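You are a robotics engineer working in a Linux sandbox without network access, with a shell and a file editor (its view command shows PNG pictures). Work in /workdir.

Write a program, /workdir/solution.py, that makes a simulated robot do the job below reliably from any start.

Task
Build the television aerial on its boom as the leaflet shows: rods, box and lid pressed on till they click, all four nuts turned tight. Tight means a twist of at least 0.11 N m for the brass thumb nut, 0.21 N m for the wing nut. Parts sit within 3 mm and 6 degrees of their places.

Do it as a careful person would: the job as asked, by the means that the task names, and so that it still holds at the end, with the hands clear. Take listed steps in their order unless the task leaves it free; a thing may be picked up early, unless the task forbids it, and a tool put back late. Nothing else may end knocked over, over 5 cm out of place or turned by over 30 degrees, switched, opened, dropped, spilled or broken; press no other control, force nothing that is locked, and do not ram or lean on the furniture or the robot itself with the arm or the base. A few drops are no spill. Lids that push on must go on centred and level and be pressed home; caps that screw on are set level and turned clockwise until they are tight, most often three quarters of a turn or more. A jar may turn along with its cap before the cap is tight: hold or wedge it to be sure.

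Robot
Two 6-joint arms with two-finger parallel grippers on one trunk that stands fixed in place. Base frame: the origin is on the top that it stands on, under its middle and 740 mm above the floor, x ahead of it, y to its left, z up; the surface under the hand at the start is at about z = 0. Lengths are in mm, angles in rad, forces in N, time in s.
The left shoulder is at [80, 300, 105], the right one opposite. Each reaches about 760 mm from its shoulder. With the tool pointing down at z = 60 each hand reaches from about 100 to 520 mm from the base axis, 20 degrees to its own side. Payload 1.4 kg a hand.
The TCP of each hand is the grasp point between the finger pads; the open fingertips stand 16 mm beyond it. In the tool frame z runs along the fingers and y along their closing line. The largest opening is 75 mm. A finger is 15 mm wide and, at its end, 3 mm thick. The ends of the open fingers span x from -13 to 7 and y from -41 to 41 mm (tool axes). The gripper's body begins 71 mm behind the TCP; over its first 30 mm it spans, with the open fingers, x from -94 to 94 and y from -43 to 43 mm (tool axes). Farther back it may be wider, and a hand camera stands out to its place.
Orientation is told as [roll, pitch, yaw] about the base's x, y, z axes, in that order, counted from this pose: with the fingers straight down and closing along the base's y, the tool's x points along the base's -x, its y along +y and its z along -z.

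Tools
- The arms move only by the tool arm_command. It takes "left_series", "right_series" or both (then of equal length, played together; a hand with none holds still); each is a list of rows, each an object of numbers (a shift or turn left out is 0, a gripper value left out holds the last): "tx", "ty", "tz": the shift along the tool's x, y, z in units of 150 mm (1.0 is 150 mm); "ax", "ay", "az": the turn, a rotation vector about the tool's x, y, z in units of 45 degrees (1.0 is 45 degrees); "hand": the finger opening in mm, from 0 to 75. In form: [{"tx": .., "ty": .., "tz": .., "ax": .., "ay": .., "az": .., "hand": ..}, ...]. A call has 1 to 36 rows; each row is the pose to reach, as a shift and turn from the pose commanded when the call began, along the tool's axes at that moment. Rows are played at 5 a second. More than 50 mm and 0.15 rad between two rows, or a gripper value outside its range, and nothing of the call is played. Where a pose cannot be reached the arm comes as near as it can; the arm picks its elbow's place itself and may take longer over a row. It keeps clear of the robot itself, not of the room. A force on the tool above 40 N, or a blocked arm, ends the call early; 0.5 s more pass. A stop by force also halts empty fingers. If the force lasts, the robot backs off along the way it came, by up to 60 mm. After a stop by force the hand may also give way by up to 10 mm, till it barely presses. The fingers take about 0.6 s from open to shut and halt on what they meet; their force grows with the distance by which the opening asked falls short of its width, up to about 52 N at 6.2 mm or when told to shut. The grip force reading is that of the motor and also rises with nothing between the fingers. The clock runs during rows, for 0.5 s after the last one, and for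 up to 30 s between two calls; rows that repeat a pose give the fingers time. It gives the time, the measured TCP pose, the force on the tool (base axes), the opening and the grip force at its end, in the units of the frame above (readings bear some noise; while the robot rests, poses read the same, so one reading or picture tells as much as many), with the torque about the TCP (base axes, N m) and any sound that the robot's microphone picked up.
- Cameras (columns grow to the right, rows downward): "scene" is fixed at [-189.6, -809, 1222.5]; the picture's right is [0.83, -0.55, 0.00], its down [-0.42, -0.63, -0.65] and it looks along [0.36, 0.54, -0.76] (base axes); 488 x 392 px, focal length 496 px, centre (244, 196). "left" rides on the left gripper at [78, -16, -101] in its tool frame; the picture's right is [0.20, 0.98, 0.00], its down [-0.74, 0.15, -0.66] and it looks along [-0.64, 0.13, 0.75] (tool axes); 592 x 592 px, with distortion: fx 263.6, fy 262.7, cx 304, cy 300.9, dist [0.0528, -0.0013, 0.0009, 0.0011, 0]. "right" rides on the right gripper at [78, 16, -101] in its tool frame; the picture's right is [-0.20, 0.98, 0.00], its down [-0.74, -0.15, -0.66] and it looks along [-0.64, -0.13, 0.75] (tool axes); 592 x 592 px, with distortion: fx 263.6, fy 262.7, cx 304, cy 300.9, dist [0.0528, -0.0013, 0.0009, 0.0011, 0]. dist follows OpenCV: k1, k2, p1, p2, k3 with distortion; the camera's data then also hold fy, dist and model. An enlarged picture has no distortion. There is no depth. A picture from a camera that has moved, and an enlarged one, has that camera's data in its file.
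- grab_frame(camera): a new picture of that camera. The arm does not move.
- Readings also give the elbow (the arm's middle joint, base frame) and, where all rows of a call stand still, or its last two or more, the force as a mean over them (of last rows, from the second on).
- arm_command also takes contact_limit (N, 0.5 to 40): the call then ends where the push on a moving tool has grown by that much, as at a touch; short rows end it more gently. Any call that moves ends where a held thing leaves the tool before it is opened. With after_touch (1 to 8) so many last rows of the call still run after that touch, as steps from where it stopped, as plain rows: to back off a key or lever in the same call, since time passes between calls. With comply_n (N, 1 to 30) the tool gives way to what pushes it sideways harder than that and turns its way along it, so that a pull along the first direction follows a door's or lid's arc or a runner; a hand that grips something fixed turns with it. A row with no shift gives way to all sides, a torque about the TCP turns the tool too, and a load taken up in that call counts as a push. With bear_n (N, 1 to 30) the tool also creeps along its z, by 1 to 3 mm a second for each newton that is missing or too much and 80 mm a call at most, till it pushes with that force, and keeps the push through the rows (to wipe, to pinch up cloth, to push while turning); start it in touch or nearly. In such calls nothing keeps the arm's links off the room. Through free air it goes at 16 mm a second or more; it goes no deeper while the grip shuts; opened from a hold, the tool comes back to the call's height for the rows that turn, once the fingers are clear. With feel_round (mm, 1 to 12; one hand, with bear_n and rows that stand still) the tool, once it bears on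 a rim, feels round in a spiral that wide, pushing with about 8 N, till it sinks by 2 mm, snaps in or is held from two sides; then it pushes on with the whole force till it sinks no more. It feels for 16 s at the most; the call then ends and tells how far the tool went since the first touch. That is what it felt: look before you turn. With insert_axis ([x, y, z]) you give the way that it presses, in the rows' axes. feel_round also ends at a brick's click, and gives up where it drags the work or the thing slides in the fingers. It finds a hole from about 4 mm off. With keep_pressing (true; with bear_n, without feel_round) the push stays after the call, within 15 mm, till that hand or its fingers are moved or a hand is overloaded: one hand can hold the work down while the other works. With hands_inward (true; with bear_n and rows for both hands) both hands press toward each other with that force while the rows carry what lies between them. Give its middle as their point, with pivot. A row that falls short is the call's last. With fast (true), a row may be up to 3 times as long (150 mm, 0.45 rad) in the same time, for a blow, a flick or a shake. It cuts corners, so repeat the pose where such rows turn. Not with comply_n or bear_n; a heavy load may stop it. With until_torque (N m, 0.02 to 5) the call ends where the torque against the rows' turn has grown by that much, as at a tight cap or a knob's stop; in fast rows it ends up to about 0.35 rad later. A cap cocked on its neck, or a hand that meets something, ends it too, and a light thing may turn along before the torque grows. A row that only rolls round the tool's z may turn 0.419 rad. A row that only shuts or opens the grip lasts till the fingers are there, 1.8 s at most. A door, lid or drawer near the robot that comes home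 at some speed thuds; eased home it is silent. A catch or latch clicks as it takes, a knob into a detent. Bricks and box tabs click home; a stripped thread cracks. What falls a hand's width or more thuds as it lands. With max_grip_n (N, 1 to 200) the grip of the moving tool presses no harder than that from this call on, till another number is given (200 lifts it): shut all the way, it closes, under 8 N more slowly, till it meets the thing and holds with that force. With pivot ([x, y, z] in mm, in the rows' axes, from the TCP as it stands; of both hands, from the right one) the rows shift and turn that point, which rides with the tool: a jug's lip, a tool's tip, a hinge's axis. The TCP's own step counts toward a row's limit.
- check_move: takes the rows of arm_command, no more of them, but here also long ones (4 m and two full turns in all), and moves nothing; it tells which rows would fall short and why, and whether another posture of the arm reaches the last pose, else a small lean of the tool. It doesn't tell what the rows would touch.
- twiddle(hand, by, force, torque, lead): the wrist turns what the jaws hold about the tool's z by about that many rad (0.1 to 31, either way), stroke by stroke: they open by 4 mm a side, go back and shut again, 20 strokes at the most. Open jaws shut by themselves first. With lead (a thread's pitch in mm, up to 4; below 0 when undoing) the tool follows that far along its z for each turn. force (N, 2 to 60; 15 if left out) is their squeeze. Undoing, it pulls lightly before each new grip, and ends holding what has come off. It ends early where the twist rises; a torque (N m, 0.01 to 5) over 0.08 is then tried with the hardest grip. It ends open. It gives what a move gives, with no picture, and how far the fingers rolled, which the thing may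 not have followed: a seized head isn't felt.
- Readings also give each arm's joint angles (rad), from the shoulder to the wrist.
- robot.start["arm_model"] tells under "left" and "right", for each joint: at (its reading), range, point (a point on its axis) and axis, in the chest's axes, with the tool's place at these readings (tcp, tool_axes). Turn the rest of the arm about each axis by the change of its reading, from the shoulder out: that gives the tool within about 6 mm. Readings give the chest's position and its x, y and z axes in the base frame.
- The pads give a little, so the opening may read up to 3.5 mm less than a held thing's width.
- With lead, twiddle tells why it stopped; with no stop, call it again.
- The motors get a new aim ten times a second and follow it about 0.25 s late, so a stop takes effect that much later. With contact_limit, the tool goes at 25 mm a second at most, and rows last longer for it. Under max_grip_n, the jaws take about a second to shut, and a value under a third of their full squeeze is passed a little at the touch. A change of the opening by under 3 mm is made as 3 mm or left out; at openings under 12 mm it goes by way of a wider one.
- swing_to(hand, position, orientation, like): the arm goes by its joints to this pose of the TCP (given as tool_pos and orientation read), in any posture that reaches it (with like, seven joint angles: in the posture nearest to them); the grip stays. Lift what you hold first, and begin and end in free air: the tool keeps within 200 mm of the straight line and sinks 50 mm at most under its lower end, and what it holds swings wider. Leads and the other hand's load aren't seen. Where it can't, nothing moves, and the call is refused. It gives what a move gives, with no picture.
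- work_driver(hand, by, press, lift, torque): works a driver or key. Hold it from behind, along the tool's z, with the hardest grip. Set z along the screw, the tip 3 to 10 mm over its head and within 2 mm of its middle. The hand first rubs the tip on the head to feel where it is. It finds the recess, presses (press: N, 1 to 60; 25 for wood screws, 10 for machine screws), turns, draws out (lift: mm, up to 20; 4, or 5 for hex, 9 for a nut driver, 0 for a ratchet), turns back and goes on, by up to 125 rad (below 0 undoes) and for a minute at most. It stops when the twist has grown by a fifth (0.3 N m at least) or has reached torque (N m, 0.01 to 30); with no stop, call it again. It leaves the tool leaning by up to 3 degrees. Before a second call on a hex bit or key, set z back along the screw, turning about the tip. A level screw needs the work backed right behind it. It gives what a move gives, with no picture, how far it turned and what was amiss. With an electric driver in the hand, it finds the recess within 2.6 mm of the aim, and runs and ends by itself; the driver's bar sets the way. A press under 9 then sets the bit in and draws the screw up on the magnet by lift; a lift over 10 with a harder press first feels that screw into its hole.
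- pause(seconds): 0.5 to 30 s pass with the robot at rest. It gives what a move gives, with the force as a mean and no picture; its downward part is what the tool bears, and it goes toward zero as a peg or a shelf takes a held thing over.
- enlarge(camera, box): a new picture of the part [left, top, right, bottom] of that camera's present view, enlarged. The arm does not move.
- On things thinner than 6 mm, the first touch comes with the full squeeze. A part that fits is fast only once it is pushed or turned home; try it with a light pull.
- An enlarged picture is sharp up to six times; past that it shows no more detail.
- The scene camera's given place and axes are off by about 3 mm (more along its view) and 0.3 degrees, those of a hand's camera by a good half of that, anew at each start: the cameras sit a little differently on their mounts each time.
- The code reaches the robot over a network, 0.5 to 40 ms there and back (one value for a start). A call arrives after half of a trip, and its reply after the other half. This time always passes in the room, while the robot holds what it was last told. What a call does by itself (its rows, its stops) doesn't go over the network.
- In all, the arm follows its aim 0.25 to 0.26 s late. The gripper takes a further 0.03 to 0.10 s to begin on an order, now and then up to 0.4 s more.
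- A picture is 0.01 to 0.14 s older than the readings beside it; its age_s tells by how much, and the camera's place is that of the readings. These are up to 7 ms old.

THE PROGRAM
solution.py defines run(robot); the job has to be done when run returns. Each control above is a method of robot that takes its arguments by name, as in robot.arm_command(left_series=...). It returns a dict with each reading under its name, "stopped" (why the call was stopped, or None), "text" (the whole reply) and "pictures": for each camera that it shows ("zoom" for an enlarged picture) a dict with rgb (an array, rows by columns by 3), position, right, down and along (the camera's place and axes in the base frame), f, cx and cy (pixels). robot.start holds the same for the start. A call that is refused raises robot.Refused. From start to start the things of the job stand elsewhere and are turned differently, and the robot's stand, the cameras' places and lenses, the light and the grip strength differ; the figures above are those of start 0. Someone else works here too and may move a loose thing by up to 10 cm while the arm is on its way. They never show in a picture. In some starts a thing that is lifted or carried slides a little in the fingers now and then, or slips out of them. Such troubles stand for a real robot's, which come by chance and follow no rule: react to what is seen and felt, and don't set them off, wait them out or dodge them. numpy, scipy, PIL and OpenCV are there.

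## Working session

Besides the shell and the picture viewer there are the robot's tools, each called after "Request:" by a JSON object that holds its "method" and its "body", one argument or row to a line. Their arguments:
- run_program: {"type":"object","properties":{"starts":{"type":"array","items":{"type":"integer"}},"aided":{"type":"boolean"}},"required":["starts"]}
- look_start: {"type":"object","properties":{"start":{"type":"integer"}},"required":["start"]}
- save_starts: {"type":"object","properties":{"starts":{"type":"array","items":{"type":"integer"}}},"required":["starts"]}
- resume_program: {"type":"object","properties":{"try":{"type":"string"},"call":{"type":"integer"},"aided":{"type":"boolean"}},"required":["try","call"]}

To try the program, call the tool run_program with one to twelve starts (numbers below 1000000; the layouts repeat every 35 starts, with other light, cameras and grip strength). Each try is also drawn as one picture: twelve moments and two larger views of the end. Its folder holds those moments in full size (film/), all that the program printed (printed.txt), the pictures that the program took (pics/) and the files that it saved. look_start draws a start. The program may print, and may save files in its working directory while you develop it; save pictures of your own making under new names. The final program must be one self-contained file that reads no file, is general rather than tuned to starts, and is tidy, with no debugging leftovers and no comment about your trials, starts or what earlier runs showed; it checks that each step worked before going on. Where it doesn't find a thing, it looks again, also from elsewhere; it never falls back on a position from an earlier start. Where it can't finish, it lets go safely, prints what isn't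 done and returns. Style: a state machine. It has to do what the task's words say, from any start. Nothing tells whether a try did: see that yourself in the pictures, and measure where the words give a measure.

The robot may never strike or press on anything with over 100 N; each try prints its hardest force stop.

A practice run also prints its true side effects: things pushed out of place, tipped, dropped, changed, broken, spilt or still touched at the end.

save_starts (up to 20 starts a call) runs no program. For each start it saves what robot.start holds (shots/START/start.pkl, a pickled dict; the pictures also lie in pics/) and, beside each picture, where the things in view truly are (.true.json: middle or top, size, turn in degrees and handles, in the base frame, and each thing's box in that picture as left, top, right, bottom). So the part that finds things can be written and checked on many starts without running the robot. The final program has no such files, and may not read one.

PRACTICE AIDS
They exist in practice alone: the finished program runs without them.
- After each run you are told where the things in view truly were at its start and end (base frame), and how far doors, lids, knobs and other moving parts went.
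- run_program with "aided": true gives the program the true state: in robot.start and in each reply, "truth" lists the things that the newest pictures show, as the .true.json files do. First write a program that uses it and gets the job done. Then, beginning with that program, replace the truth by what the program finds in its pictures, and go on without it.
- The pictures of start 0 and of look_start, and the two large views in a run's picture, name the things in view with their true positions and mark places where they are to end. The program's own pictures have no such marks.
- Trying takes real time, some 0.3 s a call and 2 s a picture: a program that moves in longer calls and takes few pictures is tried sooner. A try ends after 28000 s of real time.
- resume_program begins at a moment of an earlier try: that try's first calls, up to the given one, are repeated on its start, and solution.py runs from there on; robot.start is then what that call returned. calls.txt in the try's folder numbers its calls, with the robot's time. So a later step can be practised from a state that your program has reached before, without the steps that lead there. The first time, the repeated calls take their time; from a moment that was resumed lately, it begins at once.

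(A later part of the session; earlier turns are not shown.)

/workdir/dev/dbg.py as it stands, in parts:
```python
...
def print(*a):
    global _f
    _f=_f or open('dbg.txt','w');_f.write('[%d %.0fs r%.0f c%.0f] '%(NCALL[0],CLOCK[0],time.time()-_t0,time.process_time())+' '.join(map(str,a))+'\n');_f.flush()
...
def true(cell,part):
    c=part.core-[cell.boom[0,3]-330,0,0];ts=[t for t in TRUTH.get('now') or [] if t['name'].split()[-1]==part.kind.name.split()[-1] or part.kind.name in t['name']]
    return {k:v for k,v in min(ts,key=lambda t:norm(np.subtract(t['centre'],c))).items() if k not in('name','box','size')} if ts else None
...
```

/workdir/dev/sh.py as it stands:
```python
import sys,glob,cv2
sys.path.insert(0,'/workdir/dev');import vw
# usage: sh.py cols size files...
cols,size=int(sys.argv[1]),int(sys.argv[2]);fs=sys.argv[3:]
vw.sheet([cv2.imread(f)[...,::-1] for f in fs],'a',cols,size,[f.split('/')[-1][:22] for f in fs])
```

```bash
cd /workdir && cat src/g_parts.py; cat dev/mr.py dev/env.py; cat dev/tr.sh dev/l.sh
```

```text
# ---------------------------------------------------------------------------
# The kinds of parts, and telling them in a picture
# ---------------------------------------------------------------------------

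DENSITY = {"metal": 2.7, "steel": 7.8, "brass": 8.5}
HALF_TURN = turn(Z, math.pi)


class Kind:
    """core: height of the middle of its bulk; spread: how far from there it is still thick;
    spins: in how many equal steps it can be turned about its z and be the same;
    rock: from how great a tilt it falls back to standing upright, with room to spare;
    perches: sides on which it may be found lying, but which it is not to be set down on."""

    def __init__(self, name, shape, count, colour, core, spread, spins=2, rock=7, perches=()):
        self.name, self.shape, self.count, self.colour, self.rock = name, shape, count, colour, rock * DEG
        self.core, self.spread = core * Z, spread
        self.twins = [turn(Z, 2 * math.pi * k / spins) for k in range(spins)]
        self.skin, self.fine_skin = shape.skin(4), shape.skin(1.5)
        masses = [piece.volume * DENSITY.get(piece.tone, 1.2) for piece in shape.pieces]
        self.balance = np.average([piece.points.mean(0) for piece in shape.pieces], 0, masses)
        self.steady_rests = self.find_rests()
        self.rests = self.steady_rests + [self.rest_on(unit(down)) for down in perches]

    def rest_on(self, down):
        """The pose in which this side of the part lies on a table, with its core over the origin."""
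        T = pose(R=rot(X * math.pi if down[2] > 0.9999 else unit(cross(down, -Z)) * angle_between(down, -Z)))
        return shift(*-carry(T, self.core)[:2], -self.underside(T)) @ T

    def find_rests(self):
        """The poses in which the part stays lying."""
        points, rests, downs = self.shape.points, [], []
        planes = np.unique(ConvexHull(points).equations.round(3), axis=0)
        for *down, offset in planes[np.argsort(planes[:, 2])]:
            down = unit(down)
            T = self.rest_on(down)
            P, balance = carry(T, points), carry(T, self.balance)
            foot = P[P[:, 2] < 0.15, :2] - balance[:2]
            steady = cv2.pointPolygonTest(cv2.convexHull(foot.astype(np.float32)), (0, 0), True)
            if steady > 0.1 * balance[2] and all(angle_between(down, d) > 0.2 for d in downs):
                downs += [twin[:3, :3] @ down for twin in self.twins]
                rests.append(T)
        return rests

    def leeway(self, rest, axis):
        """How far the part can be tilted from a rest about this axis and still fall back, with some room to spare."""
        P, balance = carry(rest, self.shape.points), carry(rest, self.balance)
        return 0.7 * math.atan2(((P[P[:, 2] < 0.15] - balance) @ cross(axis, Z)).max(), balance[2])

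    def underside(self, T):
        """The height of the part's lowest point."""
        return carry(T, self.shape.points)[:, 2].min()

    def dropped(self, T, view, floor):
        """The pose of rest on the floor that looks most like T in the view."""
        rest = self.settled(T, floor)
        core = carry(rest, self.core)
        return pose(view.ground(view.project(carry(T, self.core)), core[2]) - core) @ rest

    def settled(self, T, floor=0.0):
        """The pose of rest on the floor that is nearest to T."""
        twin, rest = max(itertools.product(self.twins, self.rests), key=lambda pair: (T @ pair[0])[2, :3] @ pair[1][2, :3])
        M = (T @ twin)[:3, :3] @ rest[:3, :3].T
        yaw = math.atan2(M[1, 0] - M[0, 1], M[0, 0] + M[1, 1])
        return shift(*carry(T, self.core)[:2], floor) @ turn(Z, yaw) @ rest @ inv(twin)


ROD = Kind("rod", rod_shape(63.5, "black"), 8, "grey", 5, 14)
REFLECTOR = Kind("reflector", rod_shape(114.5, "red"), 1, "red", 5, 14)
BLOCK = Kind("clamp block", block_shape(), 1, "grey", 11, 30)
STRAP = Kind("strap", strap_shape(), 1, "grey", 6, 32)
WING_NUT = Kind("wing nut", wing_nut_shape(), 2, "grey", 9, 15, rock=25, perches=[(0.27, -1, 0), (-0.27, -1, 0)])
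THUMB_NUT = Kind("thumb nut", thumb_nut_shape(), 2, "yellow", 8.5, 9, spins=20)
BASE = Kind("box base", base_shape(), 1, "yellow", 5, 25)
DIPOLE = Kind("dipole", dipole_shape(), 1, "grey", 14, 14, spins=1, perches=[-Z])
BOARD = Kind("board", board_shape(), 1, "green", 3, 22)
LID = Kind("lid", lid_shape(), 1, "yellow", 17.5, 25)
UNKNOWN = Kind("unknown thing", Shape(tube((0, 0, 0), (0, 0, 30), 15, "black")), 0, "any", 8, 0, spins=20)
KINDS = (BLOCK, STRAP, WING_NUT, BASE, DIPOLE, BOARD, THUMB_NUT, LID, REFLECTOR, ROD)


@dataclass(eq=False)
class Part:
    kind: Kind
    pose: np.ndarray
    score: float = 0.0
    detail: float = 0.0     # pixels to a millimetre, when it was last seen
    held: bool = False
    mounted: bool = False

    @property
    def core(self):
        return carry(self.pose, self.kind.core)


@dataclass
class Spot:
    """A patch of a picture that is not bare table, round its thickest point."""
    middle: np.ndarray
    pixels: np.ndarray
    thickness: float        # mm
    colour: str
    place: np.ndarray


def disc(radius):
    return cv2.getStructuringElement(cv2.MORPH_ELLIPSE, (2 * max(1, round(radius)) + 1,) * 2)


def find_spots(view, ignored, wooden):
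    """The patches that differ from the table and are thicker than a rod's tube, the thickest first.

    Where the wooden step shows, only a patch's colour counts."""
    samples = view.colour[::8, ::8][ignored[::8, ::8] == 0]
    if len(samples) < 100:
        return []
    off = view.colour - np.median(samples, axis=0)
    grid = (np.stack(np.meshgrid(np.arange(16), np.arange(16)), -1) + 0.5) * view.size / 16
    depths = carry(inv(view.pose), view.ground(grid, 9))[..., 2].astype(np.float32)
    pixel = cv2.resize(depths, view.size.tolist()) / view.f[0]
    odd = (view.sharpness > 0.04) | (np.abs(off[..., 2]) > 0.14) | (np.abs(off[..., 1]) > 0.16)
    odd &= (wooden == 0) | (np.abs(off[..., 1] - 0.1) > 0.17) | (off[..., 2] > 0.2)
    odd = cv2.morphologyEx(odd.astype(np.uint8), cv2.MORPH_CLOSE, disc(2))
    gaps = cv2.connectedComponents(1 - odd, connectivity=4)[1]
    odd = (odd | (np.bincount(gaps.ravel(), pixel.ravel() ** 2) < 200)[gaps]) & (ignored == 0)
    thickness = 2 * (cv2.distanceTransform(odd, cv2.DIST_L2, 5) - 2) * pixel
    labels, spots = cv2.connectedComponents(odd)[1], []
    while thickness.max() > 8:
        row, column = np.unravel_index(np.argmax(thickness), thickness.shape)
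        v, u = np.nonzero(labels == labels[row, column])
        away, thick = np.hypot(u - column, v - row) * pixel[row, column], thickness[row, column]
        _, red, yellow = off[v, u][away < thick / 2 + 6].T
        shares = {"red": 2 * np.mean(red > 0.4), "green": np.mean(red < -0.35), "yellow": np.mean(yellow > 0.2), "grey": 0.15}
        spots.append(Spot(np.array([column, row]), np.c_[u, v][away < 26], thick, max(shares, key=shares.get),
                          view.ground((column, row), 9)))
        thickness[v[away < 14 + thick / 2], u[away < 14 + thick / 2]] = 0
    return spots


def fit_lying(kind, T, view, blockers, floor, reach=2.5, count=150, askew=0.0):
    """Fit a part that lies about as T tells.  Let it lean if it touches a blocker, or if it scores under askew."""
    rest, doubt = kind.settled(T, floor), view.height_doubt
    start = shift(0, 0, np.clip((carry(T, kind.core) - carry(rest, kind.core))[2], -2 * doubt, 2 * doubt)) @ rest
    flat = fit(kind.shape, start, [view], trust((8, 8, doubt), (0.7, 0.7, 10)), blockers, np.geomspace(reach, 0.3, 6), rest, count)
    if flat.score > 0.75 or flat.score >= askew and all(shape.distance(carry(inv(place) @ T, kind.skin)).min() > 4
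                                                        for shape, place in blockers):
        return flat
    expected = T if kind.underside(T) > floor + 10 or apart(T, rest)[1] > 0.2 else rest
    leaning = fit(kind.shape, T, [view], trust((8, 8, 3 + doubt), 10), blockers, np.geomspace(1.5 * reach, 0.3, 10), expected, count)
    return flat if kind.underside(leaning.pose) < -3 * doubt or leaning.score < flat.score + 0.1 else leaning


def explains(kind, found, view, spot):
    """How well a fitted part accounts for a spot: by its own edges, by covering the spot, and by the spot's edges."""
    u, v = spot.pixels.T
    shown = cv2.dilate(view.cover(solids_of(kind.shape, found.pose)), disc(4))
    drawn = np.zeros(view.size[::-1], np.uint8)
    uv = np.rint(view.project(carry(found.pose, outline(kind.shape, found.pose, view, count=500).points))).astype(int)
    drawn[uv[:, 1], uv[:, 0]] = 1
    edges = np.average(cv2.dilate(drawn, disc(3))[v, u], weights=(view.sharpness[v, u] > 0.045) + 1e-6)
    return found.score * (0.4 + 0.4 * shown[v, u].mean() + 0.2 * edges) * min(1.0, found.seen / 60) * shown[tuple(spot.middle[::-1])]


def recognise(view, spot, kinds, blockers, floor):
    """The part that is likeliest to be what shows at a spot, or None.  kinds gives each kind's odds."""
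    def fitted(kind, T, askew=0.0):
        found = fit_lying(kind, T, view, blockers, floor, askew=askew)
        likely = kinds[kind] * (0.9 if found.pose[2, 2] < -0.5 else 1.0)
        return Part(kind, found.pose, likely * explains(kind, found, view, spot))

    guesses = []
    for kind in kinds:
        for number, rest in enumerate(kind.rests):
            at = shift(*view.ground(spot.middle, floor + carry(rest, kind.core)[2])[:2], floor)
            fine = np.linspace(-15, 15, 3 + int(kind.shape.radius / 7))[:-1] * DEG
            for yaw in np.arange(0, 360 / (min(len(kind.twins), 12) if rest[2, 2] ** 2 > 0.99 else 1), 30) * DEG:
                line = outline(kind.shape, at @ turn(Z, yaw) @ rest, view, count=70)
                if len(line.points) > 20:
                    swept = [sweep(line, at @ turn(Z, yaw + a) @ rest, view, kind.spread, 1.2) for a in fine]
                    guesses.append((*max(swept, key=lambda item: item[0]), kind, number))
    parts, tried = [], []
    for _, shifted, kind, number in sorted(guesses, key=lambda guess: -guess[0]):
        if tried.count((kind, number)) < 2 and sum(k is kind for k, _ in tried) < 3:
            tried.append((kind, number))
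            parts.append(fitted(kind, kind.dropped(swung(view, *shifted), view, floor)))
    parts.sort(key=lambda part: -part.score)
    if parts and 0.3 < parts[0].score < 0.62:
        parts += [part for part in [fitted(part.kind, part.pose, 0.75) for part in parts[:3]] if part.score > 0.65]
    return max(parts, key=lambda part: part.score, default=None)


@dataclass(eq=False)
class Seat:
    """Where a part belongs, and how it is fixed there: "rests", "clicks" or "screws"."""
    kind: Kind
    place: tuple            # from the middle of the boom's top
    fixing: str
    entry: float            # how far above its seat the part first meets what guides it
    stop: float = 0.0       # how far above its seat the part comes to rest before it is fixed
    key: tuple = (0, 0, 0)  # the point of the part that has to be aligned
    part: Part = None       # once it may no longer be lifted off
    fixed: bool = False     # a click has been heard, or a tight nut's twist has been felt
    done: bool = False

    def pose(self, boom):
        return boom @ shift(0, 0, BOOM_TOP) @ shift(*self.place)


def seats():
    """In the order of the leaflet."""
    clamp = np.mean(STUDS)
    return [Seat(BLOCK, (0, clamp, 0), "rests", 44),
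            Seat(STRAP, (0, clamp, 22), "rests", 22),
            *[Seat(WING_NUT, (0, y, 26), "screws", 18, 6) for y in STUDS],
            Seat(BASE, (0, BOX_HOLE, 0), "clicks", 11, 1),
            Seat(DIPOLE, (0, BOX_HOLE + 35.4, 0.4), "rests", 18, key=(0, -35.4, 8.6)),
            Seat(BOARD, (0, BOX_HOLE, 13.8), "rests", 13.2),
            *[Seat(THUMB_NUT, (x, BOX_HOLE, 15.9), "screws", 11.1, 5.3) for x in TERMINALS],
            Seat(LID, (0, BOX_HOLE, 3), "clicks", 6, 1),
            Seat(REFLECTOR, (0, REFLECTOR_HOLE, 0), "clicks", 11, 1),
            *[Seat(ROD, (0, y, 0), "clicks", 11, 1) for y in ROD_HOLES]]


def run(robot):
    robot=Spy(robot)
    try:
        if CK: job,state=resume(robot)
        else: job=Job(robot);state=job.set_up
        job.run(state)
    except Exception:
        print(traceback.format_exc());raise
    _print('done',sum(s.done for s in job.seats),'of 19; cpu %.0f'%time.process_time())
import sys,pickle,glob,time,json,os
sys.path.insert(0,'/workdir/dev')
for _f in sorted(glob.glob('/workdir/src/[a-y]_*.py')): exec(compile(open(_f).read(),_f,'exec'))
from vw import sheet
np.set_printoptions(precision=2,suppress=True,linewidth=160)
def draw(view,items,blockers=(),k=1,count=500,crop=None):
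    im=cv2.resize(view.rgb,None,fx=k,fy=k,interpolation=cv2.INTER_CUBIC) if k!=1 else view.rgb.copy()
    cols=[(0,255,0),(255,0,255),(0,255,255),(255,0,0),(0,0,255)]
    for j,(shape,T) in enumerate(items):
        line=outline(shape,T,view,blockers,count)
        if len(line.points)==0: continue
        for u in (trace(line,T,view)[0]+.5)*k-.5: cv2.circle(im,(int(u[0]*16),int(u[1]*16)),14,cols[j%5],-1,cv2.LINE_AA,4)
    return im
def rectify(view,T,xs,ys,z,res):
    x,y=np.meshgrid(np.arange(*xs,res),np.arange(*ys,res))
    uv=view.project(carry(T,np.stack([x,y,x*0+z],-1)))
    return cv2.remap(view.rgb,uv.astype(np.float32),None,cv2.INTER_CUBIC)
def unpack(d):
    v=View.__new__(View);v.__dict__.update(d)
    w=View(dict(rgb=d['rgb'],f=1,cx=0,cy=0,right=X,down=Y,along=Z,position=Z));v.colour=w.colour;return v
def lastrun(k=-1): return sorted(glob.glob('/workdir/runs/*'))[k]
def survey(r):
    l=pickle.load(open(f'/workdir/runs/{r}/log.pkl','rb'));l['v']=[unpack(v[4]) for v in l['views']];return l
SURVEYS=['014_start1','015_start5','016_start0','016_start3','016_start8','016_start14']
NAMES={'short aerial rod':ROD,'long reflector rod':REFLECTOR,'mast clamp block':BLOCK,'mast clamp strap':STRAP,'wing nut':WING_NUT,'brass thumb nut':THUMB_NUT,'junction box base':BASE,'folded dipole':DIPOLE,'matching board':BOARD,'junction box lid':LID}
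def drawfit(view,shape,T,blockers=(),size=390,count=250,pad=8):
    line=outline(shape,T,view,blockers,count);uv,n,sc=trace(line,T,view);w=np.hypot(.3*sc,.7);off,cl=edge_offsets(view,uv,n,w)
    lo,hi=uv.min(0)-pad,uv.max(0)+pad;c=(lo+hi)/2;k=size/(hi-lo).max()
    M=np.array([[k,0,size/2-k*c[0]],[0,k,size/2-k*c[1]]]);im=cv2.warpAffine(view.rgb,M,(size,size),flags=cv2.INTER_CUBIC)
    for u,g in zip(uv*k+M[:,2],cl*(np.abs(off)<1.2*w)): cv2.circle(im,(int(u[0]*16),int(u[1]*16)),18,(0,255,0) if g>.5 else (255,0,0),-1,cv2.LINE_AA,4)
    return im
def gather(kind,S=None,runs=None,border=90,thr=.45):
    obs=[];S=S or kind.shape
    for r in runs or SURVEYS:
        l=survey(r)
        for t in l['truth'].values():
            if NAMES.get(t['name']) is not kind: continue
            c=np.array(t['centre'])+[l['boom'][0,3]-330,0,0]
            for (side,q,P,m,_),v in zip(l['views'],l['v']):
                if not v.inside(v.project(c[None]),border).all() or gripper(75).hides(carry(inv(P),c[None]),carry(inv(P),v.pose[:3,3]),15)[0]: continue
                rest=kind.rests[1] if t['tilt']>45 else kind.rests[0];best=None
                for y in (0,90,180,-90):
                    T=shift(c[0],c[1],0)@turn(Z,(t['yaw']+y)*DEG)@rest
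                    for T0 in slide(S,[T],v,12):
                        T0=kind.dropped(T0,v,0)
                        f=fit(S,T0,[v],trust((8,8,1.2),(.5,.5,10)),(),np.geomspace(2.5,.3,6),count=200)
                        if best is None or f.score>best.score: best=f;E=T0
                if best and best.score>thr: obs.append(dict(views=[v],T=best.pose,E=E,prior=trust((8,8,1.2),(.5,.5,10)),score=best.score))
    return obs
def offline(ck):
    exec(open('/workdir/dev/dbg.py').read().split('def listing')[0].replace('def print','def _p'),globals())
    class R: start={};Refused=Exception
    return restore(R(),glob.glob('/workdir/runs/'+ck+'*')[0],Hands)[0]
def tilt(T): return round(math.degrees(math.acos(np.clip(T[2,2],-1,1))))

@functools.lru_cache(None)
def _pics(run):
    d=glob.glob('/workdir/runs/%s*'%run)[0]
    calls=[int(l.split()[0]) for l in open(d+'/calls.txt') if 'enlarge' in l or 'grab_frame' in l]
    files=sorted(glob.glob(d+'/pics/*.png'),key=lambda f:int(os.path.basename(f).split('_')[0]))
    return dict(zip(calls[::-1],files[::-1]))
def pic(run,n):
    f=_pics(run).get(n)
    if not f: return None
    d=json.load(open(f[:-3]+'json'));d['rgb']=cv2.imread(f)[...,::-1];return View(d)
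def ckbefore(run,n):
    fs=sorted(glob.glob('/workdir/runs/%s/ck*'%run));f=[x for x in fs if int(os.path.basename(x)[2:6])<=n] or fs[:1]
    return f[-1][len('/workdir/runs/'):]
def calview(cell,run,n,side=None):
    """picture of call n with the calibrated pose; sets the arm's state"""
    v=pic(run,n);f=_pics(run)[n];name=os.path.basename(f).split('_')[1][:-4]
    if side is None: side=name if name!='zoom' else None
    arms=[a for a in cell.arms if side in(None,a.side)]
    if len(arms)>1 and cell.active: arms=[cell.active]
    arm=arms[0];st=cell.robot.start;keep=arm.errors;arm.errors=np.zeros(13)
    q0=np.array(st[arm.side+'_joint angles'])[[0,1,3,4,5,6]];given=inv(arm.chain(q0)[0])@View(st['pictures'][arm.side]).pose
    q=arm.solve(v.pose@inv(given))[0];arm.errors=keep;arm.q=q;arm.pose=arm.pose_at(q);v.pose=arm.pose@arm.mount
    return v,arm
#!/bin/bash
# tr.sh run : troubles only
for d in /workdir/runs/$1*; do echo "== $(basename $d) $(tail -1 $d/dbg.txt | cut -c1-50) MISS $(grep -c MISS $d/dbg.txt) picks $(grep -c '> pick' $d/dbg.txt)"; sed 's/^\[\([0-9]*\) [^]]*\]/\1/; s/  */ /g' $d/dbg.txt | grep -E '^[0-9]+ [a-z_]+: |thud|crack|Traceback' | sed 's/; the commanded.*//; s/stopped in row [0-9]* ([a-z]* hand)://; s/the fingers/fingers/; s/ the / /g; s/; nothing moved//' | cut -c1-100 | uniq -f1 -c | sed 's/^ *1 //; s/^ *\([0-9]*\) \([0-9]* [a-z]\)/x\1 \2/' | head -${2:-24} | tr '\n' '|'; echo; done
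#!/bin/bash
# l.sh run [from to] : compact log
sed 's/^\[\([0-9]*\) [^]]*\]/\1/; s/  */ /g; s/; the commanded pose is now the measured one//g; s/{.stopped in row.*//; s/\[ /[/g; s/ \]/]/g; s/\. / /g; s/\.\]/]/g' /workdir/runs/$1/dbg.txt | grep -v "None {.stops so far.: .[^}]*}" | awk -v a=${2:-0} -v b=${3:-99999} '$1>=a && $1<=b' | cut -c1-${W:-170}
```

```bash
cd /workdir && dev/tr.sh 037 14; cat dev/dbg.py | head -150
```

```text
== 037_start0 [1979 3262s r3817 c170] The aerial is built. MISS 4 picks 49
1090 pick: fingers did not shut on reflector|x5 1777 pick: fingers did not shut on rod|
== 037_start10 [2361 3643s r4055 c197] Not done: rod MISS 9 picks 35
104 calibrate: right camera does not find boom|1708 put_down: right arm was stopped on its way: right hand out of reach, approached as far as arm c|
== 037_start11 [2871 4645s r4829 c253] Not done: rod MISS 1 picks 41
158 approach: left arm was stopped on its way:  force on tool passed its limit at 40 N (the readings|x3 2053 pick: fingers did not shut on rod|
== 037_start12 [1958 3239s r3921 c188] The aerial is built. MISS 10 picks 43
x2 147 approach: there is no clear way|x2 384 pick: fingers did not shut on wing nut|656 press: box base has not clicked|965 pick: a pose is out of reach|1313 pick: fingers met something at reflector|
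== 037_start13 [1495 2532s r2910 c172] Not done: thumb nut, lid,  MISS 12 picks 13
208 fit: left arm was stopped on its way:  held thing left tool|
== 037_start15 [1921 3189s r3852 c164] The aerial is built. MISS 5 picks 39
x2 446 pick: fingers did not shut on wing nut|1825 pick: fingers did not shut on rod|
== 037_start17 [1508 2512s r3126 c127] Not done: rod, rod, rod, r MISS 6 picks 23
274 pick: fingers did not shut on wing nut|1321 pick: fingers did not shut on rod|1458 put_down: there is no clear way|x3 1465 put_down: a move with rod was stopped: right hand out of reach, approached as far as arm can|x2 1483 put_down: right arm was stopped on its way: right hand out of reach, approached as far as arm c|x2 1490 put_down: there is no clear way|x3 1496 put_back: there is no clear way|1503 finish: there is no clear way|
== 037_start19 [2567 3492s r4179 c172] The aerial is built. MISS 26 picks 42
1432 fit: thumb nut does not go on|
== 037_start3 [2045 3153s r3695 c149] The aerial is built. MISS 2 picks 41

== 037_start6 [1907 2861s r3621 c156] Not done: rod, rod, rod, r MISS 28 picks 26
1094 fit: thumb nut does not go on|1329 screw: fingers did not shut on thumb nut|1416 pick: thumb nut is no longer under hand|1766 fit: reflector has slid too far in hand|1890 pick: a pose is out of reach|x10 1891 recover_load: a pose is out of reach|1900 finish: a pose is out of reach|
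== 037_start7 [228 382s r367 c45] Not done: clamp block, strap,  MISS 0 picks 3
169 pick: fingers met something at clamp block|193 pick: fingers did not shut on clamp block|215 pick: a pose is out of reach|x8 216 recover_load: a pose is out of reach|223 finish: a pose is out of reach|
== 037_start9 [280 765s r856 c293] Not done: clamp block, strap, MISS 0 picks 0

# ---- dev harness
import pickle,time,os,sys,traceback
_f=None;_t0=time.time();NCALL=[0];CLOCK=[0];PICN=[0];TRUTH={}
_print=print
def print(*a):
    global _f
    _f=_f or open('dbg.txt','w');_f.write('[%d %.0fs r%.0f c%.0f] '%(NCALL[0],CLOCK[0],time.time()-_t0,time.process_time())+' '.join(map(str,a))+'\n');_f.flush()
np.set_printoptions(precision=2,suppress=True,linewidth=200)
class Spy:
    def __init__(s,robot): s.r=robot;s.start=robot.start;s.Refused=robot.Refused
    def __getattr__(s,n):
        f=getattr(s.r,n)
        def g(**k):
            NCALL[0]+=1
            r=f(**k);CLOCK[0]=r.get('clock',CLOCK[0])
            TRUTH['now']=r.get('truth') or TRUTH.get('now')
            extra={a:b for a,b in r.items() if a not in s.start and a not in('truth','pictures','text','stopped','taken') and not any(w in a for w in('mean','allow a turn','times; it','stops so far'))}
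            if r.get('stopped') or extra: print('   !',n,r.get('stopped'),extra)
            return r
        return g
def mm(d): return np.r_[d[:3],d[3:]/DEG].round(2)
def snap(name,view,items,blockers=()):
    im=view.rgb.copy()
    for j,(shape,T) in enumerate(items):
        line=outline(shape,T,view,blockers,260)
        if len(line.points)<2: continue
        uv,n,sc=trace(line,T,view);w=np.hypot(.25*sc,.7);off,cl=edge_offsets(view,uv,n,w)
        for u,g in zip(uv,cl*(np.abs(off)<1.2*w)): cv2.circle(im,(int(u[0]*16),int(u[1]*16)),20,((0,255,0),(0,255,255))[j%2] if g>.5 else (255,0,0),-1,cv2.LINE_AA,4)
    PICN[0]+=1;cv2.imwrite('d%04d_%03d_%s.jpg'%(NCALL[0],PICN[0],name.replace(' ','_')),im[...,::-1])
ARMF='mount friction droop slack motors q pose opening force aim aim_known hand errors'.split()
def save(cell,name,**extra):
    d=dict(n=NCALL[0],arms=[{k:getattr(a,k) for k in ARMF} for a in cell.arms],boom=cell.boom,leaflet=cell.leaflet,active=cell.arms.index(cell.active) if cell.active else None,
      parts=[dict(vars(p),kind=p.kind.name) for p in cell.parts],extra=extra,looks=cell.looks,failed=cell.failed_holds)
    pickle.dump(d,open('ck%04d_%s.pkl'%(NCALL[0],name.replace(' ','_')),'wb'))
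    if not os.path.exists('start.pkl'): pickle.dump({k:v for k,v in cell.robot.start.items()},open('start.pkl','wb'))
def restore(robot,path,make):
    d=pickle.load(open(path,'rb'));now=robot.start;robot.start=pickle.load(open(os.path.dirname(path)+'/start.pkl','rb'));NCALL[0]=d['n']
    cell=make(robot)
    for a,s in zip(cell.arms,d['arms']): a.__dict__.update(s)
    cell.looks=d.get('looks',[]);cell.failed_holds=d.get('failed',[]);cell.surveyed=True;cell.boom,cell.leaflet=d['boom'],d['leaflet'];cell.active=None if d['active'] is None else cell.arms[d['active']]
    K={k.name:k for k in KINDS+(UNKNOWN,)};cell.parts=[Part(**dict(p,kind=K[p['kind']])) for p in d['parts']]
    return cell,d['extra']
def listing(cell):
    for p in sorted(cell.parts,key=lambda p:p.kind.name): print('    ',p.kind.name,p.core.round(1),'tilt %.0f score %.2f'%(math.degrees(math.acos(np.clip(p.pose[2,2],-1,1))),p.score),'M'*p.mounted)
def _wrap(cls,name,after):
    f=getattr(cls,name)
    def g(self,*a,**k):
        r=f(self,*a,**k);after(self,r,*a,**k);return r
    setattr(cls,name,g)
_seek=seek;LAST=[]
def seek(*a,**k):
    r=_seek(*a,**k);LAST.append((a[0],r,a[2],a[4] if len(a)>4 else ()));del LAST[:-4];return r
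HELD=[0,0]
def _ex(self,ok,view,starts,*a):
    own=min((inv(t@self.grasp.pose)@self.G for t in self.kind.twins),key=lambda M:norm(rotvec(M[:3,:3])))
    HELD[:]=[round(LAST[-1][1].score,2),mm(gap(np.eye(4),own)).round(1)]
    if len(starts)>1 or not ok: print('  held',self.kind.name,ok,[round(l[1].score,2) for l in LAST[-len(starts):]],'G',HELD[1],'gap',self.arm.opening)
    if len(starts)>1 or not ok: snap('held_'+self.kind.name,view,[(self.kind.shape,self.part.pose)],[self.hand()])
_wrap(Load,'examine',_ex)
def _fg(self,ok,view,*a):
    print('  look',*HELD,'guide',round(LAST[-1][1].score,2),mm(gap(self.seat.pose(self.cell.boom),self.seat.pose(self.boom)))[:3].round(1),'off',mm(self.offset()).round(1),tr(self.cell,self.load.part))
    l=LAST[-1];snap('guide_'+self.load.kind.name,view,[(l[0],l[1].pose),(self.load.kind.shape,self.load.part.pose)],[self.load.hand()])
_wrap(Fitter,'find_boom',_fg)
_refind=refind
def refind(part,view,blockers,floor):
    r=_refind(part,view,blockers,floor);print('  refind',part.kind.name,round(r.score,2),'moved',mm(gap(part.pose,r.pose)),'vs rest',mm(gap(part.kind.settled(r.pose,floor),r.pose))[2:5]);snap('hover_'+part.kind.name,view,[(part.kind.shape,r.pose)],blockers);return r
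def state(arm,*a):
    print(*a,'p',arm.pose[:3,3].round(1),'F',arm.force,'aim-m',((arm.aim-arm.motors)*1e3).round(),'gap',arm.opening)
def true(cell,part):
    c=part.core-[cell.boom[0,3]-330,0,0];ts=[t for t in TRUTH.get('now') or [] if t['name'].split()[-1]==part.kind.name.split()[-1] or part.kind.name in t['name']]
    return {k:v for k,v in min(ts,key=lambda t:norm(np.subtract(t['centre'],c))).items() if k not in('name','box','size')} if ts else None
def tr(cell,part):
    t=true(cell,part);return '' if not t else 'T%s %d %d'%([int(x) for x in t['centre']],t['yaw'],t['tilt'])
_hf=Hold.follow
def _hold_follow(self,part,P):
    print('  hold.follow',mm(gap(part.pose,P)),'floor',carry(P,part.kind.shape.points)[:,2].min().round(1),'score',round(LAST[-1][1].score,2) if LAST else '');_hf(self,part,P)
Hold.follow=_hold_follow
_st=Arm.settle
def _settle(self,T,*a):
    b=mm(gap(T,self.pose));n=NCALL[0];_st(self,T,*a);print('  settled',b[:3],'->',mm(gap(T,self.pose)),'calls',NCALL[0]-n,'F',self.force)
Arm.settle=_settle
def quiet():
    global snap
    snap=lambda *a,**k:0
def _wind(self,r,turns,**k): print('  wind %.2f'%turns[-1],r,'z %.1f'%self.nut[2,3],'roll %.2f'%self.arm.roll(self.arm.q),'M',self.twist(),'F',self.arm.force)
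_wrap(Winder,'wind',_wind)
def _regrip(self,r,*a): print('  regrip',a,round(LAST[-1][1].score,2),mm(gap(self.grasp.pose,self.G)),'z %.1f'%self.nut[2,3],'gap',self.arm.opening,true(self.cell,self.seat.part))
_wrap(Winder,'regrip',_regrip)
_tw=Winder.tighten
def _tighten(self):
    T=[];f=self.twist;self.twist=lambda:(T.append(f()),T[-1])[1]
    r=_tw(self);del self.twist;print('  tighten %.2f'%r,T);return r
Winder.tighten=_tighten
def _press(self,r,T): state(self,'  pressed',r,self.heard)
_wrap(Arm,'press',_press)

def _missed(self,r,across,axes=(1,1)): print('  MISS',np.round(across,1),axes)
_wrap(Search,'missed',_missed)
def _fas(self,r,arm,seat,T):
    print('  at_seat',None if r is None else mm(gap(np.eye(4),r)).round(1),[round(l[1].score,2) for l in LAST]);l=LAST[-1];snap('seat_'+seat.kind.name,l[2],[(seat.kind.shape,l[1].pose)],l[3])
_wrap(Hands,'find_at_seat',_fas)
def _fh(self,r): print('  chain',self.kind.name,self.part.core.round(),'tilt %d'%math.degrees(math.acos(np.clip(self.part.pose[2,2],-1,1))),'cost %.2f'%r[0],*((r[1].arm.side,'w',r[1].grasp.width,'z',r[1].tool[:3,2].round(2),'M'*r[1].grasp.mounts) if r[1] else ()))
_wrap(Planner,'first_hold',_fh)
def _de(self,P,*a): print('  dest',None if P is None else (P[:3,3].round().tolist(),round(math.degrees(math.acos(np.clip(P[2,2],-1,1))))))
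_wrap(Planner,'destination',_de)
_no=Cell.notice
def _notice(self,arm,view,without=None):
    before=list(self.parts);_no(self,arm,view,without)
    new=[p for p in self.parts if p not in before];gone=[p for p in before if p not in self.parts]
    if new or gone:
        if self.surveyed: print('  notice',*['+%s%s %.2f'%(p.kind.name,p.core.round().astype(int),p.score) for p in new],*['-%s%s'%(p.kind.name,p.core.round().astype(int)) for p in gone])
        snap('notice',view,[(p.kind.shape,p.pose) for p in new+gone])
Cell.notice=_notice
def _state(name):
    f=getattr(Job,name)
    def g(self):
        c=self.cell
        if name in('choose','fit','search','look_round','recover'):
            l=self.load;ix=lambda p:c.parts.index(p) if p in c.parts else None
            save(c,name+'_'+(self.part.kind.name if self.part else ''),state=name,seats=[(ix(s.part),s.fixed,s.done) for s in self.seats],seat=self.seats.index(self.seat) if self.seat else None,
                 part=ix(self.part),lost=self.part and (self.part.kind.name,self.part.pose),at_seat=self.at_seat,load=l and dict(G=l.G,grasp=GRASPS[l.kind].index(l.grasp),opening=l.opening,width=l.width,origin=l.origin))
        print('>',name,self.part.kind.name if self.part else '')
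        r=f(self)
        if name=='survey': listing(c)
        if name=='set_up': print('boom',c.boom[:3,3],'leaflet',c.leaflet[:3,3])
        if name=='calibrate': print('boom',c.boom[:3,3])
        if name in('tick_off','put_down'): print('  true',tr(c,self.part))
        return r
    g.__name__=name;setattr(Job,name,g)
if 'Job' in globals():
    for _n in 'set_up calibrate survey search look_round choose approach drag pick put_down put_back fit press release screw check_seat tick_off recover recover_load finish report'.split(): _state(_n)
def resume(robot):
    cell,e=restore(robot,CK,Hands);job=Job(robot);job.cell=cell;S=job.seats;K={k.name:k for k in KINDS+(UNKNOWN,)}
    if 'seats' not in e:
        for s in S[:sum(p.mounted for p in cell.parts)]: s.done=True
        return job,job.choose
    for s,(i,f,d) in zip(S,e['seats']): s.part,s.fixed,s.done=None if i is None else cell.parts[i],f,d
    job.seat=None if e['seat'] is None else S[e['seat']];job.at_seat=e['at_seat']
    job.part=cell.parts[e['part']] if e['part'] is not None else e['lost'] and Part(K[e['lost'][0]],e['lost'][1])
    if e['load']:
        l=e['load'];job.hold=Hold(cell.active,GRASPS[job.part.kind][l['grasp']],l['origin'],l['opening'],0);job.load=Load(cell,job.part,job.hold)
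        job.load.G,job.load.width,job.load.origin=l['G'],l['width'],l['origin'];job.planner=Planner(cell,job.part,job.seat);job.fitter=Fitter(cell,job.load,job.seat);job.fitter.can_reach()
    return job,getattr(job,e['state'])
```

```bash
cd /workdir && W=170 dev/l.sh 037_start9 90 400 | head -70; ls runs/037_start9 | head -30; cat dev/t75.py
```

```text
148 board [489 99.4 0.3] tilt 1 score 0.86 
148 box base [471.8 532.4 13.2] tilt 0 score 0.81 
148 clamp block [689.8 570.2 2.8] tilt 0 score 0.71 
148 dipole [235.3 254.6 17.7] tilt 13 score 0.80 
148 lid [457.2 396.5 15.2] tilt 0 score 0.76 
148 reflector [183.7 574.3 9.4] tilt 89 score 0.75 
148 rod [454.5 246.2 6.2] tilt 90 score 0.76 
148 rod [180 84.2 6.9] tilt 90 score 0.76 
148 rod [171.5 -21.4 11.2] tilt 90 score 0.74 
148 rod [140.9 -192.5 0.7] tilt 90 score 0.61 
148 rod [404 -169 7.8] tilt 90 score 0.70 
148 rod [310.5 -184 8.7] tilt 90 score 0.63 
148 rod [132.6 -100.4 13.9] tilt 90 score 0.68 
148 rod [618.5 -44.9 6.3] tilt 90 score 0.66 
148 strap [547.2 670.2 2.6] tilt 1 score 0.73 
148 thumb nut [198.2 399.9 8.5] tilt 2 score 0.75 
148 thumb nut [367.9 298.6 10.4] tilt 5 score 0.74 
148 wing nut [368 158.4 6.5] tilt 90 score 0.64 
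148 wing nut [403.5 5 7.2] tilt 90 score 0.72 
148 > choose 
148 chain clamp block [690 570 11] tilt 0 cost inf
148 > look_round clamp block
152 notice +unknown thing[522 455 8] 0.00 +unknown thing[716 569 8] 0.00 +unknown thing[722 598 8] 0.00 +unknown thing[654 544 8] 0.00
155 notice +unknown thing[577 580 8] 0.00 +unknown thing[648 531 8] 0.00 +unknown thing[586 544 8] 0.00 -unknown thing[654 544 8]
158 notice +clamp block[689 572 2] 0.76 -unknown thing[716 569 8] -unknown thing[722 598 8] -unknown thing[577 580 8] -unknown thing[648 531 8] -unknown thing[586 544 8]
158 > choose clamp block
158 chain clamp block [689 572 11] tilt 0 cost inf
158 > look_round clamp block
161 notice +clamp block[689 573 3] 0.73
161 > choose clamp block
161 chain clamp block [689 573 11] tilt 0 cost inf
161 > look_round clamp block
164 notice +clamp block[690 570 2] 0.71
164 > choose clamp block
164 chain clamp block [690 570 11] tilt 0 cost inf
164 > look_round clamp block
167 notice +clamp block[689 572 2] 0.77 -unknown thing[522 455 8]
167 > choose clamp block
167 chain clamp block [689 572 11] tilt 0 cost inf
167 > look_round clamp block
170 notice +unknown thing[680 525 8] 0.00
173 notice +clamp block[689 573 2] 0.73
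173 > choose clamp block
173 chain clamp block [689 573 11] tilt 0 cost inf
173 > look_round clamp block
176 notice +clamp block[690 573 3] 0.73 -unknown thing[680 525 8]
176 > choose clamp block
176 chain clamp block [690 573 11] tilt 0 cost inf
176 > look_round clamp block
179 notice +unknown thing[518 450 8] 0.00 +unknown thing[713 571 8] 0.00 +unknown thing[717 602 8] 0.00 +unknown thing[656 544 8] 0.00
182 notice +unknown thing[679 525 8] 0.00 -unknown thing[656 544 8]
185 notice +unknown thing[719 580 8] 0.00 -unknown thing[713 571 8] -unknown thing[717 602 8]
188 notice +clamp block[691 573 2] 0.73 -unknown thing[518 450 8] -unknown thing[679 525 8] -unknown thing[719 580 8]
188 > choose clamp block
188 chain clamp block [691 573 11] tilt 0 cost inf
188 > look_round clamp block
191 notice +clamp block[689 571 1] 0.72
191 > choose clamp block
191 chain clamp block [689 571 11] tilt 0 cost inf
191 > look_round clamp block
194 notice +clamp block[690 570 3] 0.71
194 > choose clamp block
194 chain clamp block [690 570 11] tilt 0 cost inf
194 > look_round clamp block
197 notice +unknown thing[519 451 8] 0.00 +unknown thing[715 568 8] 0.00 +unknown thing[722 593 8] 0.00 +unknown thing[654 544 8] 0.00
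200 notice +unknown thing[675 524 8] 0.00 -unknown thing[654 544 8]
203 notice +clamp block[690 575 3] 0.60 +unknown thing[729 597 8] 0.00 +unknown thing[610 621 8] 0.00 +unknown thing[645 527 8] 0.00 -unknown thing[715 568 8] -unknown th
203 > choose clamp block
203 chain clamp block [690 575 11] tilt 0 cost inf
203 > look_round clamp block
calls.txt
ck0148_choose_.pkl
ck0148_look_round_clamp_block.pkl
ck0158_choose_clamp_block.pkl
ck0158_look_round_clamp_block.pkl
ck0161_choose_clamp_block.pkl
ck0161_look_round_clamp_block.pkl
ck0164_choose_clamp_block.pkl
ck0164_look_round_clamp_block.pkl
ck0167_choose_clamp_block.pkl
ck0167_look_round_clamp_block.pkl
ck0173_choose_clamp_block.pkl
ck0173_look_round_clamp_block.pkl
ck0176_choose_clamp_block.pkl
ck0176_look_round_clamp_block.pkl
ck0188_choose_clamp_block.pkl
ck0188_look_round_clamp_block.pkl
ck0191_choose_clamp_block.pkl
ck0191_look_round_clamp_block.pkl
ck0194_choose_clamp_block.pkl
ck0194_look_round_clamp_block.pkl
ck0203_choose_clamp_block.pkl
ck0203_look_round_clamp_block.pkl
ck0206_choose_clamp_block.pkl
ck0206_look_round_clamp_block.pkl
ck0209_choose_clamp_block.pkl
ck0209_look_round_clamp_block.pkl
ck0224_choose_clamp_block.pkl
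ck0224_look_round_clamp_block.pkl
ck0227_choose_clamp_block.pkl
from env import *
import cProfile,pstats
cell=offline('035_start4/ck0305')
p=min(cell.loose(),key=lambda p:norm(p.core[:2]-(348,-158)));print(p.kind.name,p.core,cell.boom[:3,3])
pr=cProfile.Profile();pr.enable();h,way=find_pull(cell,p,0.2);pr.disable()
print(h and (h.tool[:3,3],h.tool[:3,2],h.cost),way)
pstats.Stats(pr).sort_stats('cumtime').print_stats(12)
```

```bash
cd /workdir && export OMP_NUM_THREADS=1 OPENBLAS_NUM_THREADS=1; ls runs/037_start9/*.jpg | head -30; ls shots | head -40; cat dev/t47.py; cat src/a_geom.py | sed -n 1,110p
```

```text
runs/037_start9/d0072_001_notice.jpg
runs/037_start9/d0078_002_notice.jpg
runs/037_start9/d0084_003_notice.jpg
runs/037_start9/d0099_004_notice.jpg
runs/037_start9/d0105_005_notice.jpg
runs/037_start9/d0111_006_notice.jpg
runs/037_start9/d0119_007_notice.jpg
runs/037_start9/d0122_008_notice.jpg
runs/037_start9/d0125_009_notice.jpg
runs/037_start9/d0128_010_notice.jpg
runs/037_start9/d0148_011_notice.jpg
runs/037_start9/d0152_012_notice.jpg
runs/037_start9/d0155_013_notice.jpg
runs/037_start9/d0158_014_notice.jpg
runs/037_start9/d0161_015_notice.jpg
runs/037_start9/d0164_016_notice.jpg
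runs/037_start9/d0167_017_notice.jpg
runs/037_start9/d0170_018_notice.jpg
runs/037_start9/d0173_019_notice.jpg
runs/037_start9/d0176_020_notice.jpg
runs/037_start9/d0179_021_notice.jpg
runs/037_start9/d0182_022_notice.jpg
runs/037_start9/d0185_023_notice.jpg
runs/037_start9/d0188_024_notice.jpg
runs/037_start9/d0191_025_notice.jpg
runs/037_start9/d0194_026_notice.jpg
runs/037_start9/d0197_027_notice.jpg
runs/037_start9/d0200_028_notice.jpg
runs/037_start9/d0203_029_notice.jpg
runs/037_start9/d0206_030_notice.jpg
0
1
10
11
12
13
14
15
16
17
18
19
2
3
4
5
6
7
8
9
from t32 import *
for s in map(int,sys.argv[1:]):
    cell=layout(s);out=[];t0=time.time()
    for S in seats():
        k=S.kind;seat=S.pose(cell.boom)
        ps=[p for p in cell.parts if p.kind is k and not p.mounted]
        if not ps: cell.parts.append(Part(k,seat,mounted=True));continue
        p=min(ps,key=lambda p:norm(p.core-seat[:3,3]))
        ly=cell.lying_at(S)
        if ly: print(s,k.name,'lying at seat:',[(x.kind.name,x.core.round()) for x in ly])
        for it in range(4):
            t=time.time();c,h=Planner(cell,p,S).first_hold()
            if c<=5.5:
                if it: print('    then cost %.1f'%c)
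                break
            t1=time.time();h,way=find_pull(cell,p,0.2)
            print(s,k.name,p.core.round(),'r%d'%min(norm(p.core[:2]-a.base[:2]) for a in cell.arms),'cost %.1f'%c,'pull',None if h is None else (way.round(),h.tool[:3,3].round(),h.tool[:3,2].round(2),round(h.cost,2)),'t %.1f %.1f'%(t1-t,time.time()-t1),flush=True)
            if h is None: break
            p.pose=pose(way)@p.pose
        p.pose=seat;p.mounted=True
import contextlib
import copy
import functools
import itertools
import math
from dataclasses import dataclass, field

import cv2
import numpy as np
from scipy.spatial import ConvexHull
from scipy.spatial.transform import Rotation

# ---------------------------------------------------------------------------
# Rigid motions (4 x 4 matrices, mm and rad)
# ---------------------------------------------------------------------------

X, Y, Z = np.eye(3)
DEG = math.pi / 180
DOWN = np.diag([-1.0, 1.0, -1.0])          # tool axes at orientation [0, 0, 0]


def norm(v):
    return math.sqrt(float(np.dot(v, v)))


def unit(v):
    return np.asarray(v, float) / max(norm(v), 1e-12)


def cross(a, b):
    return np.array([a[1] * b[2] - a[2] * b[1], a[2] * b[0] - a[0] * b[2], a[0] * b[1] - a[1] * b[0]])


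def rot(v):
    """Rotation matrix of a rotation vector."""
    return cv2.Rodrigues(np.array(v, float))[0]


def rotvec(R):
    return Rotation.from_matrix(R).as_rotvec()


def pose(p=(0, 0, 0), R=None):
    T = np.eye(4)
    T[:3, 3] = p
    if R is not None:
        T[:3, :3] = R
    return T


def shift(x, y, z):
    return pose((x, y, z))


def turn(axis, angle):
    return pose(R=rot(np.asarray(axis, float) * angle))


def inv(T):
    return pose(-T[:3, :3].T @ T[:3, 3], T[:3, :3].T)


def carry(T, P):
    return np.asarray(P, float) @ T[:3, :3].T + T[:3, 3]


def carry_all(poses, P):
    """The points, carried by each of a stack of poses."""
    rows = poses[..., :3, :]
    return (rows.reshape(-1, 4) @ np.c_[P, np.ones(len(P))].T).reshape(*rows.shape[:-1], len(P)).swapaxes(-1, -2)


def nudge(T, d):
    """T shifted by d[:3] and turned by d[3:] about its own origin, along the outer axes."""
    return pose(T[:3, 3] + d[:3], rot(d[3:]) @ T[:3, :3])


def gap(A, B):
    """The nudge that takes A to B."""
    return np.r_[B[:3, 3] - A[:3, 3], rotvec(B[:3, :3] @ A[:3, :3].T)]


def lever(arm):
    """Turns a nudge about one point into the same nudge about the point that lies arm beyond it."""
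    M = np.eye(6)
    M[:3, 3:] = np.cross(np.eye(3), arm).T
    return M


def apart(A, B):
    """Distance and angle between two poses."""
    d = gap(A, B)
    return norm(d[:3]), norm(d[3:])


def angle_between(a, b):
    return math.atan2(norm(cross(a, b)), float(np.dot(a, b)))


def wrap(a):
    return (a + math.pi) % (2 * math.pi) - math.pi


# ---------------------------------------------------------------------------
# Shapes: unions of convex pieces, with the edges that a camera can see
# ---------------------------------------------------------------------------

class Piece:
    """A convex solid.  An edge is a row of: two ends, two face normals, a crease flag."""
```

```bash
cd /workdir && export OMP_NUM_THREADS=1 OPENBLAS_NUM_THREADS=1; python dev/sh.py 3 500 runs/037_start9/d0152_012_notice.jpg runs/037_start9/d0155_013_notice.jpg runs/037_start9/d0158_014_notice.jpg runs/037_start9/d0161_015_notice.jpg shots/9/pics/000_scene.png; cat dev/t32.py; python - <<'E'
import json,glob
for s in range(20):
    f=glob.glob(f'/workdir/shots/{s}/pics/*scene*.true.json')[0]
    d=json.load(open(f))
    d=d if isinstance(d,list) else d.get('things',d)
    if s==9: print([ (t['name'],t.get('centre') or t.get('top')) for t in d])
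E
```

```text
import time;t=time.time()
from env import *
print(time.time()-t)
class R: pass
rng=np.random.default_rng(int(os.environ.get('SEED',0)))
OFF={BLOCK:90,STRAP:90,WING_NUT:0}
def layout(s):
    th={}
    for f in glob.glob(f'/workdir/shots/{s}/pics/*.true.json'):
        d=json.load(open(f))
        for t in (d if isinstance(d,list) else d['things']): th[t['name'],tuple(t['centre'])]=t
    rb=R();rb.start=pickle.load(open(f"/workdir/shots/{s}/start.pkl",'rb'))
    cell=Cell(rb);cell.surveyed=True;sv=View(rb.start['pictures']['scene'])
    x,y,_=boom_stripe([sv],np.arange(150,520,2.0),np.arange(-900,900,4.0))
    cell.boom=shift(330,round(y/20)*20,0);cell.leaflet=shift(585,scan_table(LEAFLET,sv,(520,650),(-550,550),6)[0][1,3],0)
    for t in th.values():
        k=NAMES.get(t['name'])
        if k:
            rest=k.rests[1] if t['tilt']>45 else k.rests[0]
            cell.parts.append(Part(k,shift(*t['centre'][:2],0)@turn(Z,(t['yaw']+OFF.get(k,90)+180*rng.integers(2))*DEG)@rest))
    return cell
if __name__=='__main__':
  for s in map(int,sys.argv[1:]):
    cell=layout(s);out=[];t0=time.time()
    for S in seats():
        k=S.kind;seat=S.pose(cell.boom)
        ps=[p for p in cell.parts if p.kind is k and not p.mounted]
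        if not ps: cell.parts.append(Part(k,seat,mounted=True));continue
        p=min(ps,key=lambda p:norm(p.core-seat[:3,3]));t=time.time()
        pl=Planner(cell,p,S);h=pl.first_hold();c,_,places=pl.chain(pl.row({cell.arms.index(h.arm)*len(pl.grasps)+pl.grasps.index(h.grasp):h})+pl.own) if h else (np.inf,0,0)
        r=min(norm(p.core[:2]-a.base[:2]) for a in cell.arms)
        out.append('%s r%d:%.1f/%d%s%s'%(k.name[-5:],r,c,len(places or ()),'' if h is None or h.cost<1 else '*',' NOLAST' if not np.isfinite(pl.last).any() else ''))
        p.pose=seat;p.mounted=True
    print(s,cell.boom[1,3],'%.0fs'%(time.time()-t0),' | '.join(out),flush=True)
[('folded dipole', [248.0, 252.0, 11.0]), ('matching board', [487.0, 100.0, 7.0]), ('mast clamp block', [687.0, 575.0, 11.0]), ('mast clamp strap', [548.0, 672.0, 8.0]), ('short aerial rod', [140.0, -186.0, 8.0]), ('short aerial rod', [307.0, -183.0, 8.0]), ('short aerial rod', [177.0, 86.0, 8.0]), ('short aerial rod', [130.0, -102.0, 8.0]), ('short aerial rod', [619.0, -47.0, 8.0]), ('short aerial rod', [401.0, -166.0, 8.0]), ('short aerial rod', [170.0, -22.0, 8.0]), ('short aerial rod', [456.0, 248.0, 8.0]), ('long reflector rod', [181.0, 580.0, 8.0]), ('junction box base', [469.0, 536.0, 19.0]), ('junction box lid', [455.0, 399.0, 18.0]), ('wing nut', [406.0, 6.0, 5.0])]
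```

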